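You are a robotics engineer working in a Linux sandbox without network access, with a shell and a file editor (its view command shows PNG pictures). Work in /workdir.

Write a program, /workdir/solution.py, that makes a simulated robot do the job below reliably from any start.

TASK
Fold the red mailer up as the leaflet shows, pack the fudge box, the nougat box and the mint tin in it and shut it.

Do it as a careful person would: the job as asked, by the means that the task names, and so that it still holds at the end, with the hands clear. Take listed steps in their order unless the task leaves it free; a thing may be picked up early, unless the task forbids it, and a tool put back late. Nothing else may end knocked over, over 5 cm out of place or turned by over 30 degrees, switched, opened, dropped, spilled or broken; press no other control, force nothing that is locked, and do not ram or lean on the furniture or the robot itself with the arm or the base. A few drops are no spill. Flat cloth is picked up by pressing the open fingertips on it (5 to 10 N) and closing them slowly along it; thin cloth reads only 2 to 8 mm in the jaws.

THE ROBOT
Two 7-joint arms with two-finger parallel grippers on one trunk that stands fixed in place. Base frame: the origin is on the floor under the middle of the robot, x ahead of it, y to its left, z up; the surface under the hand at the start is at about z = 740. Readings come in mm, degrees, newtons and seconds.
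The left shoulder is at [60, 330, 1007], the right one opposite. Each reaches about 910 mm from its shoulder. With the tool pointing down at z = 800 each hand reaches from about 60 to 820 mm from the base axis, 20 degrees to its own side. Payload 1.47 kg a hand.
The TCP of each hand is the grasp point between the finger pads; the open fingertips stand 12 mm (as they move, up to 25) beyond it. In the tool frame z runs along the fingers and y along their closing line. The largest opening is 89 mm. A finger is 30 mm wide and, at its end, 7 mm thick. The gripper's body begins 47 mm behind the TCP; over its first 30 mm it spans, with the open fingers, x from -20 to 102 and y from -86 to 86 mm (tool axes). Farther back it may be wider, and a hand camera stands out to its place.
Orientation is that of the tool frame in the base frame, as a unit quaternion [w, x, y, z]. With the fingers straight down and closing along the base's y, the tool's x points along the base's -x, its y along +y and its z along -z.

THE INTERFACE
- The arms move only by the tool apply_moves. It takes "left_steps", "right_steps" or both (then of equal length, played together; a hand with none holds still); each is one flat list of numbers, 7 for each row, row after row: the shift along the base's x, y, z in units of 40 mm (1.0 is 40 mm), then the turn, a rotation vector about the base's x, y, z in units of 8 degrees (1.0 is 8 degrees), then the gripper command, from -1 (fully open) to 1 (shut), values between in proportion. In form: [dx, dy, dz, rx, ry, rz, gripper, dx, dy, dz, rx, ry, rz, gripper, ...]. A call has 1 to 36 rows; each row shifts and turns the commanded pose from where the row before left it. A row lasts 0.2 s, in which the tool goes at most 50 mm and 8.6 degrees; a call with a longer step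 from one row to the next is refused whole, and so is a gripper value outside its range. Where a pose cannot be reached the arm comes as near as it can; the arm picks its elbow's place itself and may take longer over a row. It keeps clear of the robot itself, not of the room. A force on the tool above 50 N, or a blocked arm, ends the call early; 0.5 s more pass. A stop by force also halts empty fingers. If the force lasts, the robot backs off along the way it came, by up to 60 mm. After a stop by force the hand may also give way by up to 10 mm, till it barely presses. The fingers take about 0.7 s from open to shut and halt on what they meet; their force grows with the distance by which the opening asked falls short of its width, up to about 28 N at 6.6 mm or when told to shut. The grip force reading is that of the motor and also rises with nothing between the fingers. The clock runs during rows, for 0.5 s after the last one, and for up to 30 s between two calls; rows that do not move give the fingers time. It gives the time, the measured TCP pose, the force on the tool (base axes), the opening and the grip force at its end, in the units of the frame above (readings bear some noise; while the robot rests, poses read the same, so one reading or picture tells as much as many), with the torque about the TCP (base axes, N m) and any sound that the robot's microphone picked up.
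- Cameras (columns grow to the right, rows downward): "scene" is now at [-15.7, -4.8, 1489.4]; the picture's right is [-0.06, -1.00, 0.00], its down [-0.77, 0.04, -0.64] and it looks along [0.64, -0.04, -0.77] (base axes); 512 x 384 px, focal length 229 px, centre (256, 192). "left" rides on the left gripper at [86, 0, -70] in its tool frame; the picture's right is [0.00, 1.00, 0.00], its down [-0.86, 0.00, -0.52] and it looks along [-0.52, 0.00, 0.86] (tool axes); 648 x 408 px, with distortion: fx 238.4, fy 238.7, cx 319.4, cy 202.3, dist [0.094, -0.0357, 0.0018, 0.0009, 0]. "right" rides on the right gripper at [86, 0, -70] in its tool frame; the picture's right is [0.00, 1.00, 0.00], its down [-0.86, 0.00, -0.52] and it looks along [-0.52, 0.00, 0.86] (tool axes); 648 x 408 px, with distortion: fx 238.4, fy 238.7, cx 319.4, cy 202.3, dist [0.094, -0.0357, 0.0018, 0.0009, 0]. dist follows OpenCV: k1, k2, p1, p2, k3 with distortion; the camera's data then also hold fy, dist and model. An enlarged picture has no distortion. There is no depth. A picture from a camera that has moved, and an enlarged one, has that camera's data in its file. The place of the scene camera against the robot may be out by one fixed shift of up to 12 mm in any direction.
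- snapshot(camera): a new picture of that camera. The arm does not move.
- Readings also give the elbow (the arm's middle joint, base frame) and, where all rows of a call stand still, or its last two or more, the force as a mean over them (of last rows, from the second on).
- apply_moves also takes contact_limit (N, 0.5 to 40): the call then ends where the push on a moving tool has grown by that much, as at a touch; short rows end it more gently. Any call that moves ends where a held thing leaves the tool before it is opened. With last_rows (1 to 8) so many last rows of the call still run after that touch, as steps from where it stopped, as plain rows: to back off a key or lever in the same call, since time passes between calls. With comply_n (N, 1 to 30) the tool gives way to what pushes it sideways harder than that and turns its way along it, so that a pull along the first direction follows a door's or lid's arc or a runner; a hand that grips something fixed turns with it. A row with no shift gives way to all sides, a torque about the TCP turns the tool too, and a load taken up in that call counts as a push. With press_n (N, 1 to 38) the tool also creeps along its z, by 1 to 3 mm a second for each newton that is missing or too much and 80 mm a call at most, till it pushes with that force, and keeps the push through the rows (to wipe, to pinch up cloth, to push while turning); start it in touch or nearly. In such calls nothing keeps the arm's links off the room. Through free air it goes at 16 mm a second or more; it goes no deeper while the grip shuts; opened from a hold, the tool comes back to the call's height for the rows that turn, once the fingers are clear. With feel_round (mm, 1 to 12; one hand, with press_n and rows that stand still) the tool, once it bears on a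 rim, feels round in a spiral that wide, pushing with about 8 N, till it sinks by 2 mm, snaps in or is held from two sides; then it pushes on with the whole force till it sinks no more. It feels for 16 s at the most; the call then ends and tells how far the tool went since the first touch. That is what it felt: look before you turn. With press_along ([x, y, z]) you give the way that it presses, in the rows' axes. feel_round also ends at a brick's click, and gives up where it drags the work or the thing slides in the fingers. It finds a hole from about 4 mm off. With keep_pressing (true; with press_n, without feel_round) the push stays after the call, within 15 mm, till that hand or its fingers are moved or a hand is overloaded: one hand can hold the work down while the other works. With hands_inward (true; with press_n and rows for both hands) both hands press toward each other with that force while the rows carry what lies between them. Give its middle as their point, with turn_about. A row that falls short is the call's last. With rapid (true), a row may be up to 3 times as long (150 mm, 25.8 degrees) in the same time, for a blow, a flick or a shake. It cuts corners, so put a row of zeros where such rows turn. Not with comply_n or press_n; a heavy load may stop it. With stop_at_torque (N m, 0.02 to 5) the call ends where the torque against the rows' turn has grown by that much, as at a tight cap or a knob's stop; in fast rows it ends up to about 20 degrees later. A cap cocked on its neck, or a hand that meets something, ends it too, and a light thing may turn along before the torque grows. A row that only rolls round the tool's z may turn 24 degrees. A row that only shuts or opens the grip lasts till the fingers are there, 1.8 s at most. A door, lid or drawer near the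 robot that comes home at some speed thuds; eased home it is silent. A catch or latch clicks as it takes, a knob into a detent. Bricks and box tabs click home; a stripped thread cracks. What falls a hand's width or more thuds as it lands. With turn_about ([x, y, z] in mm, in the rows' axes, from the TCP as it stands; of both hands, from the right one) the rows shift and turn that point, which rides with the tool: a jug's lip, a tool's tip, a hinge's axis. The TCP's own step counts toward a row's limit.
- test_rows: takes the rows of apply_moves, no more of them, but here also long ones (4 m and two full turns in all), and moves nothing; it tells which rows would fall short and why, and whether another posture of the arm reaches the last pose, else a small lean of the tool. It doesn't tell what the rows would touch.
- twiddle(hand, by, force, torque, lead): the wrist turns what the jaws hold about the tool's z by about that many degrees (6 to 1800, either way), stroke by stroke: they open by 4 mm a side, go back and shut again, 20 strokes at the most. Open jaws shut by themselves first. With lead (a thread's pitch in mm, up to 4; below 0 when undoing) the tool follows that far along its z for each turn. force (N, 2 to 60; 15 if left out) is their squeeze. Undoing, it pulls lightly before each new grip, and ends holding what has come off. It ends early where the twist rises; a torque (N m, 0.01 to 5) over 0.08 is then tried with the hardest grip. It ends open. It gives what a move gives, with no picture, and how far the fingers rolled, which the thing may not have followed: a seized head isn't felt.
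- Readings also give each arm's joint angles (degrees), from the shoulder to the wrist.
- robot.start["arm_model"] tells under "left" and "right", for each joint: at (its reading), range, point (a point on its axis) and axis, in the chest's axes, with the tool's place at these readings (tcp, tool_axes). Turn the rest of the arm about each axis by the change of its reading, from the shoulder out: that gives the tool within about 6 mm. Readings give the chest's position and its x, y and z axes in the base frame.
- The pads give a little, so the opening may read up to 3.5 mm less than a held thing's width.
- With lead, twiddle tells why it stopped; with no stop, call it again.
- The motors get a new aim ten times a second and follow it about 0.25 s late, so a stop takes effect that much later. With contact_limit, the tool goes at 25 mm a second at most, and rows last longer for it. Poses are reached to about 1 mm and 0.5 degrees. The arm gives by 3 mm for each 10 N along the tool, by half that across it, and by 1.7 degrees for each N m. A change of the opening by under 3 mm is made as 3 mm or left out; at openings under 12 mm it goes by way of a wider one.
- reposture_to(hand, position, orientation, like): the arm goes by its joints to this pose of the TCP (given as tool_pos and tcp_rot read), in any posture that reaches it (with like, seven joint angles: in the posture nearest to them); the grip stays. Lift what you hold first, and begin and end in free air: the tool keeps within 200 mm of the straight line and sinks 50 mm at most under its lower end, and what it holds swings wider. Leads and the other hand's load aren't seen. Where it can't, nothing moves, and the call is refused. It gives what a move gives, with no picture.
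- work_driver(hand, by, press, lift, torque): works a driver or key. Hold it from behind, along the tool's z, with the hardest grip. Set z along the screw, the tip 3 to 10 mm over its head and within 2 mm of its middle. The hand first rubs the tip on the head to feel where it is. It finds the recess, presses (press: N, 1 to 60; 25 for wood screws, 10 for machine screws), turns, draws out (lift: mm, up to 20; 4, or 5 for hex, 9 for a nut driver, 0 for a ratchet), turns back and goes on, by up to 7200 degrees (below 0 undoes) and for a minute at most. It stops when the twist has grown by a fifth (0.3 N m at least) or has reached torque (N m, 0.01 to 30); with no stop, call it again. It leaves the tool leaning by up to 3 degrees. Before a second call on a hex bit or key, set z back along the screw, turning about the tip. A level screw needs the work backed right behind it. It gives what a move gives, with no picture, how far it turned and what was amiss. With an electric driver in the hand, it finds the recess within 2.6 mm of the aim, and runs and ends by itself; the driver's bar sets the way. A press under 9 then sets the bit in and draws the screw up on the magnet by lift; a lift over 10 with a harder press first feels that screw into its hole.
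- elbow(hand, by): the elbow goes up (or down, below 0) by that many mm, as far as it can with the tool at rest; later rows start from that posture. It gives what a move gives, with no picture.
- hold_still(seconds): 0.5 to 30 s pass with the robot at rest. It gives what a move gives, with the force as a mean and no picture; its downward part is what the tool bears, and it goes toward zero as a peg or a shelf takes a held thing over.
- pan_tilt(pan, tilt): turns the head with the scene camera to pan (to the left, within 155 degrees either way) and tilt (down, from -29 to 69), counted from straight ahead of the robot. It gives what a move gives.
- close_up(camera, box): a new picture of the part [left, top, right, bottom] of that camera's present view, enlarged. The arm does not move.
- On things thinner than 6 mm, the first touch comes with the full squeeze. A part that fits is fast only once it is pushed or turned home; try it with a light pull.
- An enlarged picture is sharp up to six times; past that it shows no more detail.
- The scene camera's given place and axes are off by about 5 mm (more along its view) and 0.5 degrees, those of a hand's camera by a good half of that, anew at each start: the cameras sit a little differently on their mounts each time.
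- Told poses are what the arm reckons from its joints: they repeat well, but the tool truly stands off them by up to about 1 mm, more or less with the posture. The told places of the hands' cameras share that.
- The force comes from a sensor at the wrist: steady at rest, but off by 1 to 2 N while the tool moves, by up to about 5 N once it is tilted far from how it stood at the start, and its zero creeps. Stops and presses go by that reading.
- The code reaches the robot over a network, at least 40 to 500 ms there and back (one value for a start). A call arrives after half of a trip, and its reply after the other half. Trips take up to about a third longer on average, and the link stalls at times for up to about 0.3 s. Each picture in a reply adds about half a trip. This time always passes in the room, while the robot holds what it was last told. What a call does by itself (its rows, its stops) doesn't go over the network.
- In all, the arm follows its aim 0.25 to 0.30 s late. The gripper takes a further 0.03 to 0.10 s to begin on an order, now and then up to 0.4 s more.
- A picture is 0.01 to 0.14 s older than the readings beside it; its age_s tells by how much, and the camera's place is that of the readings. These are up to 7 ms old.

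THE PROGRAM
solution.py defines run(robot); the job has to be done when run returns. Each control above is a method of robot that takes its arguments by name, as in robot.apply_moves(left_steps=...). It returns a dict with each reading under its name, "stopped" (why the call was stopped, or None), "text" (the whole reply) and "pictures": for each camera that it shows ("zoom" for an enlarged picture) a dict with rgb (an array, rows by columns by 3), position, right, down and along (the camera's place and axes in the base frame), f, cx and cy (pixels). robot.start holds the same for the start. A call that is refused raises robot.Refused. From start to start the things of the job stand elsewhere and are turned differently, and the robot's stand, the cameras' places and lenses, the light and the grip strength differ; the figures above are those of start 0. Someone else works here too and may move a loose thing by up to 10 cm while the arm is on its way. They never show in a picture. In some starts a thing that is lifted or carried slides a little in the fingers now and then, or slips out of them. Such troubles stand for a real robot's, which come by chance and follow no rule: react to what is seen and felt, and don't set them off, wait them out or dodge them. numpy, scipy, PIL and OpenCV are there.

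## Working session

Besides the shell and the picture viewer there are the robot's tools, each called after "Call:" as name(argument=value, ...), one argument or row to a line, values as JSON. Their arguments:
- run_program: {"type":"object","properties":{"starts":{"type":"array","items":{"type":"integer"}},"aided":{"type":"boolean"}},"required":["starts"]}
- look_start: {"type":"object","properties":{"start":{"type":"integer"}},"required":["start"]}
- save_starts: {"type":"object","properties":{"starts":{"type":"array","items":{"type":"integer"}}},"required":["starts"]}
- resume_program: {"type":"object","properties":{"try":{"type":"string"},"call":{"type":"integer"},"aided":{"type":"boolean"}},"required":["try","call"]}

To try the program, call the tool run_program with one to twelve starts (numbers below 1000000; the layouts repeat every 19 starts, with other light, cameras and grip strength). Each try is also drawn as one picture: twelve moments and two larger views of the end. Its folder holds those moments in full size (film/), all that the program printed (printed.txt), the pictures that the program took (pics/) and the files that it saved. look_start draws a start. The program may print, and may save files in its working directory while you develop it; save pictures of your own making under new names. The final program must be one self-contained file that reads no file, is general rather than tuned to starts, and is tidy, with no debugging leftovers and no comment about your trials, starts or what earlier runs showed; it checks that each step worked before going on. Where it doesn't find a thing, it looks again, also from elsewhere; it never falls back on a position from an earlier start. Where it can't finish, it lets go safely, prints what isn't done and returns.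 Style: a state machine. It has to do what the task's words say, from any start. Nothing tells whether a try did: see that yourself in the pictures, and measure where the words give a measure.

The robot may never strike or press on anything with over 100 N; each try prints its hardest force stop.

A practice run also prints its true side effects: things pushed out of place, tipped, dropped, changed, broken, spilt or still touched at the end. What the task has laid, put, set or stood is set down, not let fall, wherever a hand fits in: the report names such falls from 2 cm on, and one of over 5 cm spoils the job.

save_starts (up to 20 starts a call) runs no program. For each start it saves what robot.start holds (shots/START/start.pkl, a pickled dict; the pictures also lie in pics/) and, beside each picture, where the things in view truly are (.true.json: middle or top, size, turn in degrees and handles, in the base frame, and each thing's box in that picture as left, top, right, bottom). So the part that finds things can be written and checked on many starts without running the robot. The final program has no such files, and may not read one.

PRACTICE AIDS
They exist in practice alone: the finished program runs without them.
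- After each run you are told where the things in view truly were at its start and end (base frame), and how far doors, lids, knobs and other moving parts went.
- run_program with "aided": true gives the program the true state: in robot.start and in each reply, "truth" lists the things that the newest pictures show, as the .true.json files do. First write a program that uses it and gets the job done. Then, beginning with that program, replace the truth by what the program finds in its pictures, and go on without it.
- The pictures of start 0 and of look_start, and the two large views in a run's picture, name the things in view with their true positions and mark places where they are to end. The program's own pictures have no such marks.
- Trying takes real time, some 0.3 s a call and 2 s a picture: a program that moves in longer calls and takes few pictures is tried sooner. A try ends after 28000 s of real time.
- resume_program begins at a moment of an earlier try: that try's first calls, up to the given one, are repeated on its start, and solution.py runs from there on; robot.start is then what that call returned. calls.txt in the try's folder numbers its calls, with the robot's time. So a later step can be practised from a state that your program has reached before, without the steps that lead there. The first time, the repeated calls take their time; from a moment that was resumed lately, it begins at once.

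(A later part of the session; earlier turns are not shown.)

```bash
cd /workdir && sed -n 420,830p src/job.py
```

```text
        self.take_hold(holder, 0)
        brink = Frame(self.bench.out((21 - INSET, 0, 0)), self.bench.axes)
        self.arms.move(brink, {holder: handle(85, 0), lifter: peg.moved((0, 60, 60))}, step=15)
        self.go(holder, handle(90, 0), brink.turned("y", -19, (-21, 0, 0)), turn=3)
        self.go(lifter, [peg.moved((0, 40, 8)), peg], brink, step=15)
        self.go(holder, handle(85, 0), brink, turn=3)
        self.held_at = Frame(self.bench.out((np.interp(self.bench.origin[0], (450, 550), (4, -10)), 0, 0)), self.bench.axes)
        self.arms.move(self.held_at, {holder: handle(85, 0), lifter: peg}, step=10)
        self.mailer.update(x=self.held_at.origin[0], y=self.held_at.origin[1], yaw=self.held_at.yaw)
        self.let_go()

    def make_room(self):
        """Slide the mailer away from the robot, if it is too near for the arms to reach it from the sides."""
        distance = 445 + abs(self.bench.origin[1]) / 4
        if self.mailer["x"] < distance - 15:
            _, hand = self.near_and_far()
            self.take_hold(hand, 0)
            self.held_at = Frame(self.bench.out((distance - self.bench.origin[0], 0, 0)), self.bench.axes)
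            self.go(hand, handle(90, 0), self.held_at, step=10)
            self.mailer.update(x=self.held_at.origin[0], y=self.held_at.origin[1], yaw=self.held_at.yaw)
            self.let_go()
        return "fold_left_ears"

    def fold_left_ears(self):
        self.fold_ears(self.left)
        return "fold_right_ears"

    def fold_right_ears(self):
        self.fold_ears(self.right)
        return "right_back_wall"

    def fold_ears(self, hand):
        self.take_hold(self.arms.other(hand))
        ears = [f"{hand.name} front ear", f"{hand.name} back ear"]
        self.look("back wall")
        for back, ear in enumerate(ears):
            if self.mailer.get(ear, 0) < 60:
                wall, far = (np.clip(self.mailer["back wall"], 70, 86), 150) if back else (90, 140)
                start = behind_ear(back, wall, -40, 38)
                self.go(hand, [start.moved((0, 60, 25)), start])
                self.go(hand, [behind_ear(back, wall, a) for a in range(-10, far + 1, 10)], step=6)
                self.arms.wait(6)
                self.go(hand, [behind_ear(back, wall, a) for a in range(far - 20, 49, -20)], step=12)
                self.go(hand, behind_ear(back, wall, 50).moved((0, 70, 25)))
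                self.mailer[ear] = 86.0
        self.look("back wall", *ears, twice=True)
        for ear in ears:
            self.expect(ear, 60, 140)

    def right_back_wall(self):
        """Folding the ears draws the back wall open; it has to stand upright before the sides close."""
        self.take_hold(self.left)
        self.look("back wall")
        first = self.mailer["back wall"] - 14
        self.go(self.right, [behind_back_wall(first, y) for y in (150, 100, 66)], step=20)
        self.go(self.right, [behind_back_wall(80), behind_back_wall(94)], step=4)
        self.arms.wait(4)
        self.go(self.right, [behind_back_wall(65, y) for y in (66, 100, 150)], step=15)
        self.mailer["back wall"] = 87.0
        self.look("back wall")
        self.expect("back wall", 76, 100)
        return "fold_right_side"

    def fold_right_side(self):
        self.fold_side(self.right)
        return "fold_left_side"

    def fold_left_side(self):
        self.fold_side(self.left)
        return "check_sides"

    def fold_side(self, hand):
        """Raise a side, roll its inner wall down over the ears and press the tab home."""
        side = f"{hand.name} outer wall"
        if not self.holder:
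            self.look("front wall", side)
        if self.mailer.get(side, 0) < 80:
            self.take_hold(self.arms.other(hand))
            self.look("back wall", side)
            if self.mailer[side] < 18:
                self.raise_side(hand)
            else:
                self.catch_side(hand, self.mailer[side])
            self.mailer.update(bent(side, 48.0))
            self.roll_side(hand)
            self.mailer.update(bent(side, 88.0))
            self.look("back wall", side)
            self.expect(side, 80, 100)
            self.rest_angle = 90.0
        self.press_top(hand)

    def roll_side(self, hand):
        for at in ROLLING:
            self.go(hand, rolling_side(*at), step=4)
            self.arms.wait(0.5)
        pinch = Pose((-16, 84.75, 24), tool(-180), 0)
        self.go(hand, pinch.moved(opening=13), step=2)
        if self.arms.grip(hand, 0) > 14:
            raise Trouble("the side is not between the fingers")
        self.go(hand, pinch.moved((0, 0, -10)), step=2)
        self.arms.grip(hand, 26)
        self.go(hand, pinch.moved((0, 0, 60), opening=26), step=15)

    def raise_side(self, hand):
        """The holder tips the mailer, so that the hand gets under the flat side."""
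        start = raising_side(13)
        self.go(hand, [start.moved((0, 35, 130)), start.moved((0, 8, 0), 50)])
        self.go(self.holder, handle(90, LEAN), self.held_at.turned("x", 7.5 * hand.side, (0, -95 * hand.side, 0)), turn=2)
        self.go(hand, [start.moved((0, 8, 0)), start], step=10)
        self.go(self.holder, handle(90, LEAN).moved((0, 0, -2)), self.held_at, turn=2)
        self.go(hand, [raising_side(a) for a in range(20, 91, 10)] + [rolling_side(*at) for at in BENDING], step=8)

    def catch_side(self, hand, angle):
        """Set a side upright that is creased already and leans out at that angle."""
        catch = Pose((-16, 93, 48), tool(-180, 0, 18), 60, (0, 30, 0))
        frames = [self.box.turned("x", (a - 90) * hand.side, (0, HALF_Y * hand.side, CARD / 2))
                  for a in np.linspace(angle, 90, 4)]
        self.go(hand, [catch.moved((0, 10, 40), draw=60), catch.moved((0, 10, 0))], frames[0], step=15)
        for frame in frames:
            self.go(hand, catch, frame, step=8)

    def check_sides(self):
        """The sides have to stand by themselves."""
        self.let_go()
        self.look("back wall", "left outer wall", "right outer wall")
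        for hand in self.arms.hands:
            if self.mailer[f"{hand.name} outer wall"] < 80:
                return f"fold_{hand.name}_side"
        self.mailer.update({"left outer wall": 90.0, "right outer wall": 90.0})
        return "pack"

    def press_top(self, hand):
        top = Pose((-14, 82, 61), tool(-180), 0)
        self.go(hand, [top.moved((-10, 40, 70)), top.moved((0, 0, 30))])
        self.press(hand, top, (0, 0, -8))
        self.arms.wait(1.5)
        self.go(hand, [top.moved((0, 0, 20)), top.moved((-10, 60, 70))], step=20)

    # -- states: packing

    def pack(self):
        """Pack the next item: the two outer ones first, then the one between them."""
        item = self.items[len(self.packed)]
        if not self.lies_inside(item):
            hand, frame = self.hover(item)
            x, y, _ = self.box.into(frame.origin)
            if abs(y) < 240 and -50 < x < 130:  # the hand's camera would meet the wing
                self.nudge(item, Frame(frame.origin, self.box.axes),
                           Frame(self.box.out((x, 285 * hand.side, 0)), self.box.axes))
                return "pack"
            self.pick(item, hand, frame)
            self.place(item)
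            self.expect_inside(item)
        for _ in range(3):
            if not (self.clears_walls(item) and self.leaves_gap(item)):
                self.tidy(item)
                self.expect_inside(item)
        if not self.clears_walls(item):
            raise Trouble(f"the {item.name} lies in the way of the flap or a wing")
        self.packed.append(self.box.into(placed(item.state).origin)[1] - item.slot * item.size[1] / 2)
        return "pack" if len(self.packed) < len(self.items) else "fold_flap"

    def lies_inside(self, item):
        self.look("back wall", "lid")
        return item.search(self.views, {**self.mailer, "z": self.mailer["z"] + CARD}, (21, 63))

    def expect_inside(self, item):
        if not self.lies_inside(item):
            item.state = None
            raise Trouble(f"the {item.name} is not in the mailer")

    def corners(self, item):
        return self.box.into(block_faces(item.size, placed(item.state))[0])

    def clears_walls(self, item):
        """Whether the item is clear of where the flap and the wings go."""
        x, y, _ = self.corners(item).T
        return x.min() > -40.5 and np.abs(y).max() < 72

    def leaves_gap(self, item):
        """Whether the middle item will fit beside this one."""
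        return not item.slot or np.min(item.slot * self.corners(item)[:, 1]) > 58 - item.size[1]

    def spot(self, item):
        """The frame on the mailer's floor where the item is to lie."""
        y = item.slot * (64 - item.size[1] / 2) if item.slot else np.mean(self.packed)
        return Frame(self.box.out((3, y, CARD)), self.box.axes)

    def hand_for(self, frame):
        return self.left if self.box.into(frame.origin)[1] > 0 else self.right

    def hover(self, item):
        """Follow the item with a hand over it, till it lies where it was last seen. Returns the hand and its frame."""
        if not item.state:
            self.search_table(item)
        hand, aimed = self.hand_for(placed(item.state)), None
        for _ in range(5):
            yaw = (item.state["yaw"] * hand.side + 10) % 180 - 10
            frame = placed({**item.state, "yaw": yaw * hand.side})
            if aimed and np.linalg.norm(frame.origin - aimed.origin) < 6 and abs(frame.yaw - aimed.yaw) < 8:
                break
            self.go(hand, Pose((-7, 0, 82 if aimed else 137), OVER_ITEM, OPEN), frame)
            aimed = frame
            if not item.search([self.snap(hand.name)], item.state, (126, 126)):
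                item.state = None
                raise Trouble(f"the {item.name} is not where it was")
        return hand, frame

    def pick(self, item, hand, frame):
        """Grip the item across its width and lift it."""
        width = item.size[1]
        grip = Pose((-7, 0, 7 if item.slot else 8.5), OVER_ITEM, width + 12)
        self.go(hand, grip.moved((0, 0, 30)), frame, step=15)
        if self.go(hand, grip, frame, step=4, touch=8):
            raise Trouble(f"the fingers landed on the {item.name}")
        if self.arms.grip(hand, width - 3) > width + 3:
            raise Trouble(f"the {item.name} sits askew in the jaws")
        self.load = hand, grip.moved(opening=width - 3), [frame]
        self.carry(item, Frame(frame.origin + (0, 0, 30), frame.axes), step=10)

    def carry(self, item, frame, **options):
        """Bring the item onto that frame. Returns whether it touched something."""
        hand, grip, trail = self.load
        touched = self.go(hand, grip, frame, **options)
        trail += [] if touched else [frame]
        if self.arms.read(hand, "grasp_force") < 1.5 and self.arms.read(hand, "opening") < grip.opening + 1:
            self.load = None
            raise Trouble(f"the {item.name} is not in the jaws")
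        return touched

    def search_table(self, item):
        for shift in ((30, 0, 0), (-40, 110, 30), (130, 130, 30)):
            self.both(SURVEY[1].moved(shift), self.box)
            views = [self.snap(hand.name) for hand in self.arms.hands]
            self.both(LOOK, self.box)
            if item.search(views, {**self.mailer, "x": self.mailer["x"] + 150}, (230, 520)):
                return
        raise Trouble(f"the {item.name} is not to be seen")

    def put_back(self):
        """Take the item back the way it came, sinking only at the end."""
        (hand, grip, trail), self.load = self.load, None
        height = 0.0
        for frame in trail[:0:-1]:
            height = max(height, frame.origin[2])
            self.go(hand, grip, Frame((*frame.origin[:2], height), frame.axes), step=15, turn=6)
        self.go(hand, grip, trail[0], step=3, touch=4)

    def place(self, item):
        """Turn the item where the camera clears the wing, carry it low, and set it down inside.

        The other hand's camera watches the mailer on the way.
        """
        hand, grip, trail = self.load
        width = item.size[1]

        def over_spot(x, z, aside=None):
            """Beside a wall the hand leans inward, since the fingers' backs slope."""
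            spot = self.spot(item).turned("x", 15 * item.slot, (0, -item.slot * width / 2, 0))
            y = aside * hand.side - self.box.into(spot.origin)[1] if aside else 0
            return Frame(spot.origin + self.box.axes @ (x, y, z), spot.axes)

        slant = np.clip((trail[0].yaw - self.box.yaw) * hand.side, 0, 25) * hand.side
        for z, aside, turn in ((28, 300, slant), (28, 170, 0), (78, 170, 0), (78, None, 0)):
            for _ in range(3):
                self.carry(item, over_spot(-25, z, aside).turned("z", turn), step=20, turn=6)
                if not self.has_moved(self.arms.other(hand)):
                    break
        self.carry(item, over_spot(-2, 68), step=10)
        if self.carry(item, over_spot(0, 30), step=5, touch=5):
            raise Trouble(f"the {item.name} met the mailer's rim")
        self.carry(item, over_spot(0, 0 if item.slot else 23 - grip.point[2]), step=2.5, touch=4)
        self.arms.grip(hand, width + 6)
        self.load = None
        self.go(hand, grip.moved(opening=width + 6), over_spot(-2, 35), step=8)
        self.go(hand, grip.moved(opening=width + 6), over_spot(-30, 130))

    def tidy(self, item):
        """Draw a packed item to its spot, while the other hand keeps the mailer from sliding along."""
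        goal = self.spot(item)
        here = placed({**item.state, "yaw": (item.state["yaw"] - goal.yaw + 90) % 180 - 90 + goal.yaw})
        holder = self.arms.other(self.hand_for(here))
        self.hold_down(holder)
        self.nudge(item, here, goal)
        self.stop_holding_down(holder)

    def nudge(self, item, here, goal):
        """Draw the item from one frame to the other with the shut fingers on its top."""
        hand = self.hand_for(here)
        top = Pose((-10, 0, item.size[2]), OVER_ITEM, 0)
        self.go(hand, [top.moved((-20, 0, 110)), top.moved((0, 0, 30))], here)
        self.go(hand, top.moved((0, 0, -4)), here, step=3, touch=5)
        top.point[2] = self.arms.tip(hand, here)[2] - 1.5
        self.go(hand, top, here)
        self.go(hand, top, goal, step=3, turn=2)
        self.go(hand, [top.moved((0, 0, 30)), top.moved((-20, 0, 110))], goal, step=15)
        item.state.update(x=goal.origin[0], y=goal.origin[1])

    # -- states: shutting

    def lid_frame(self):
        """Origin on the lid's crease, Z up the lid, X out of its back."""
        wall = self.mailer["back wall"]
        return Frame(self.box.out(on_back_wall(wall, WALL)), self.box.axes @ rot("y", 90 - wall - self.mailer["lid"]))

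    def fold_flap(self):
        """Fold the flap only a little, so that it will hold the lid shut; then one wing, in the same hold."""
        hand, holder = self.near_and_far()
        wing = f"{hand.name} wing"
        self.look("back wall", "lid")
        lid = self.lid_frame()
        hold, between = Pose((0, 60, 54), tool(-90, 0, 88), 44), Pose((40, 170, 160), tool(-90, 0, 50), 0)
        self.arms.move(lid, {holder: [hold.moved(draw=100), hold.moved(draw=12)], hand: between}, step=20)
        self.go(holder, hold.moved(opening=14), lid, step=4)
        if not 1 < self.arms.grip(holder, 0) < 6:
            raise Trouble("the lid is not in the jaws")
        self.crease(hand, lid, "flap", 120)
        self.go(hand, [swinging("flap", 40, 0).moved(draw=40), between], lid)
        if self.mailer.get(wing, 0) < 30:
            self.fold_wing(hand, lid)
        self.arms.grip(holder, 20)
        self.go(holder, [hold.moved(draw=25, opening=20), hold.moved(draw=85, opening=30)], lid, step=15)
        self.mailer.update({"flap": 57.0, wing: 94.0})
        self.look("back wall", "lid", "flap", wing)
        self.expect("flap", 35, 95)
        return "fold_wings"

    def fold_wings(self):
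        """The wings have to stand square to the lid to clear the side walls."""
        for hand in self.arms.hands:
            wing, holder = f"{hand.name} wing", self.arms.other(hand)
            if not 82 <= self.mailer.get(wing, 0) <= 120:
                self.mailer[wing] = 20.0
                self.look("back wall", "lid", wing)
                self.hold_down(holder)
                if self.mailer[wing] < 30:
                    self.twist_wing(hand, self.lid_frame(), max(0.0, self.mailer[wing]))
                self.fold_wing(hand, self.lid_frame())
                self.stop_holding_down(holder)
                self.mailer[wing] = 94.0
                self.look("back wall", "lid", wing)
                self.expect(wing, 82, 120)
        return "shut_lid"

    def twist_wing(self, hand, lid, angle):
        """Begin the fold with the wing in the jaws; a push on the flat wing would turn the mailer."""
        grip = gripping_wing(angle, 36)
        self.go(hand, [grip.moved(draw=70), grip], lid, step=15)
        if not 1 < self.arms.grip(hand, 0) < 6:
            raise Trouble("the wing is not in the jaws")
        self.go(hand, [gripping_wing(a) for a in (*range(int(angle) + 10, 60, 10), 62, 50, 38)], lid, turn=4)
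        self.arms.grip(hand, 24)
        self.go(hand, gripping_wing(38, 24).moved(draw=60), lid, step=15)

    def crease(self, hand, lid, part, far):
        """Bend a wing or the flap over with shut fingers."""
        start = swinging(part, 0, 0).moved((14, 0, 0))
        self.go(hand, [start.moved(draw=50), start], lid, step=20)
        self.go(hand, [swinging(part, a, 0) for a in np.linspace(0, far, 9)], lid, step=7)
        self.go(hand, [swinging(part, a, 0) for a in np.linspace(far, 40, 5)[1:]], lid, step=12)

    def fold_wing(self, hand, lid):
        self.crease(hand, lid, "wing", 140)
        self.go(hand, swinging("wing", 40), lid, step=12)
        self.arms.grip(hand, hand.opening)
        self.go(hand, [swinging("wing", a) for a in (60, 80, 100, 115, 130, 145, 165)], lid, step=6)
        self.arms.wait(4)
        back = [swinging("wing", a) for a in (140, 120, 100, 75)]
        self.go(hand, back + [back[-1].moved(draw=70)], lid, step=12)

    def shut_lid(self):
        """Lead the lid down with the flap bent in, so that it passes inside the front wall, and press it shut."""
        hand, holder = self.near_and_far()
        self.look("back wall", "lid", "flap")
        wall = self.mailer["back wall"]
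        gape = 180 - wall - self.mailer["lid"]
        self.hold_down(holder)
        self.go(hand, [Pose((30, 150, 225), tool(-90, 0, 30), 50), Pose((20, -10, 215), tool(-90), 50)])
        if gape > 25:
            if gape > 70:
                first = astride(at_flap(wall, gape, 113, 31), at_flap(wall, gape, 113, -12))
                wide = first.moved((10, 0, 0), opening=first.opening + 16)
            else:
                rim = at_flap(wall, gape, self.mailer["flap"], FLAP)
                first = astride(rim + (0, 0, -18), at_flap(wall, gape, 0, -18))
                wide = first.moved((0, 0, 2), opening=first.opening + 10)
            self.go(hand, wide.moved(draw=45))
            self.go(hand, [wide, first], step=5)
            for lid, flap, front, rear in LEADING:
                if lid < gape:
                    self.go(hand, astride(at_flap(wall, lid, flap, front), at_flap(wall, lid, flap, -rear)), step=4, turn=4)
                    self.arms.wait(0.5)
        self.go(hand, on_lid(min(gape + 10, 15) if gape > 25 else gape + 25), step=4)
        self.go(hand, on_lid(-8), step=3)
        self.arms.wait(6)
        self.go(hand, [on_lid(15), on_lid(15).moved((0, 0, 60))], step=8)
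        self.stop_holding_down(holder)
        self.mailer.update({"back wall": 90.0, "lid": 91.0, "flap": 89.0})
        self.look("lid", "flap")
        self.expect("lid", 85, 140)
        self.expect("flap", 78, 140)
        return "done"


def run(robot):
    Job(robot).run()
```

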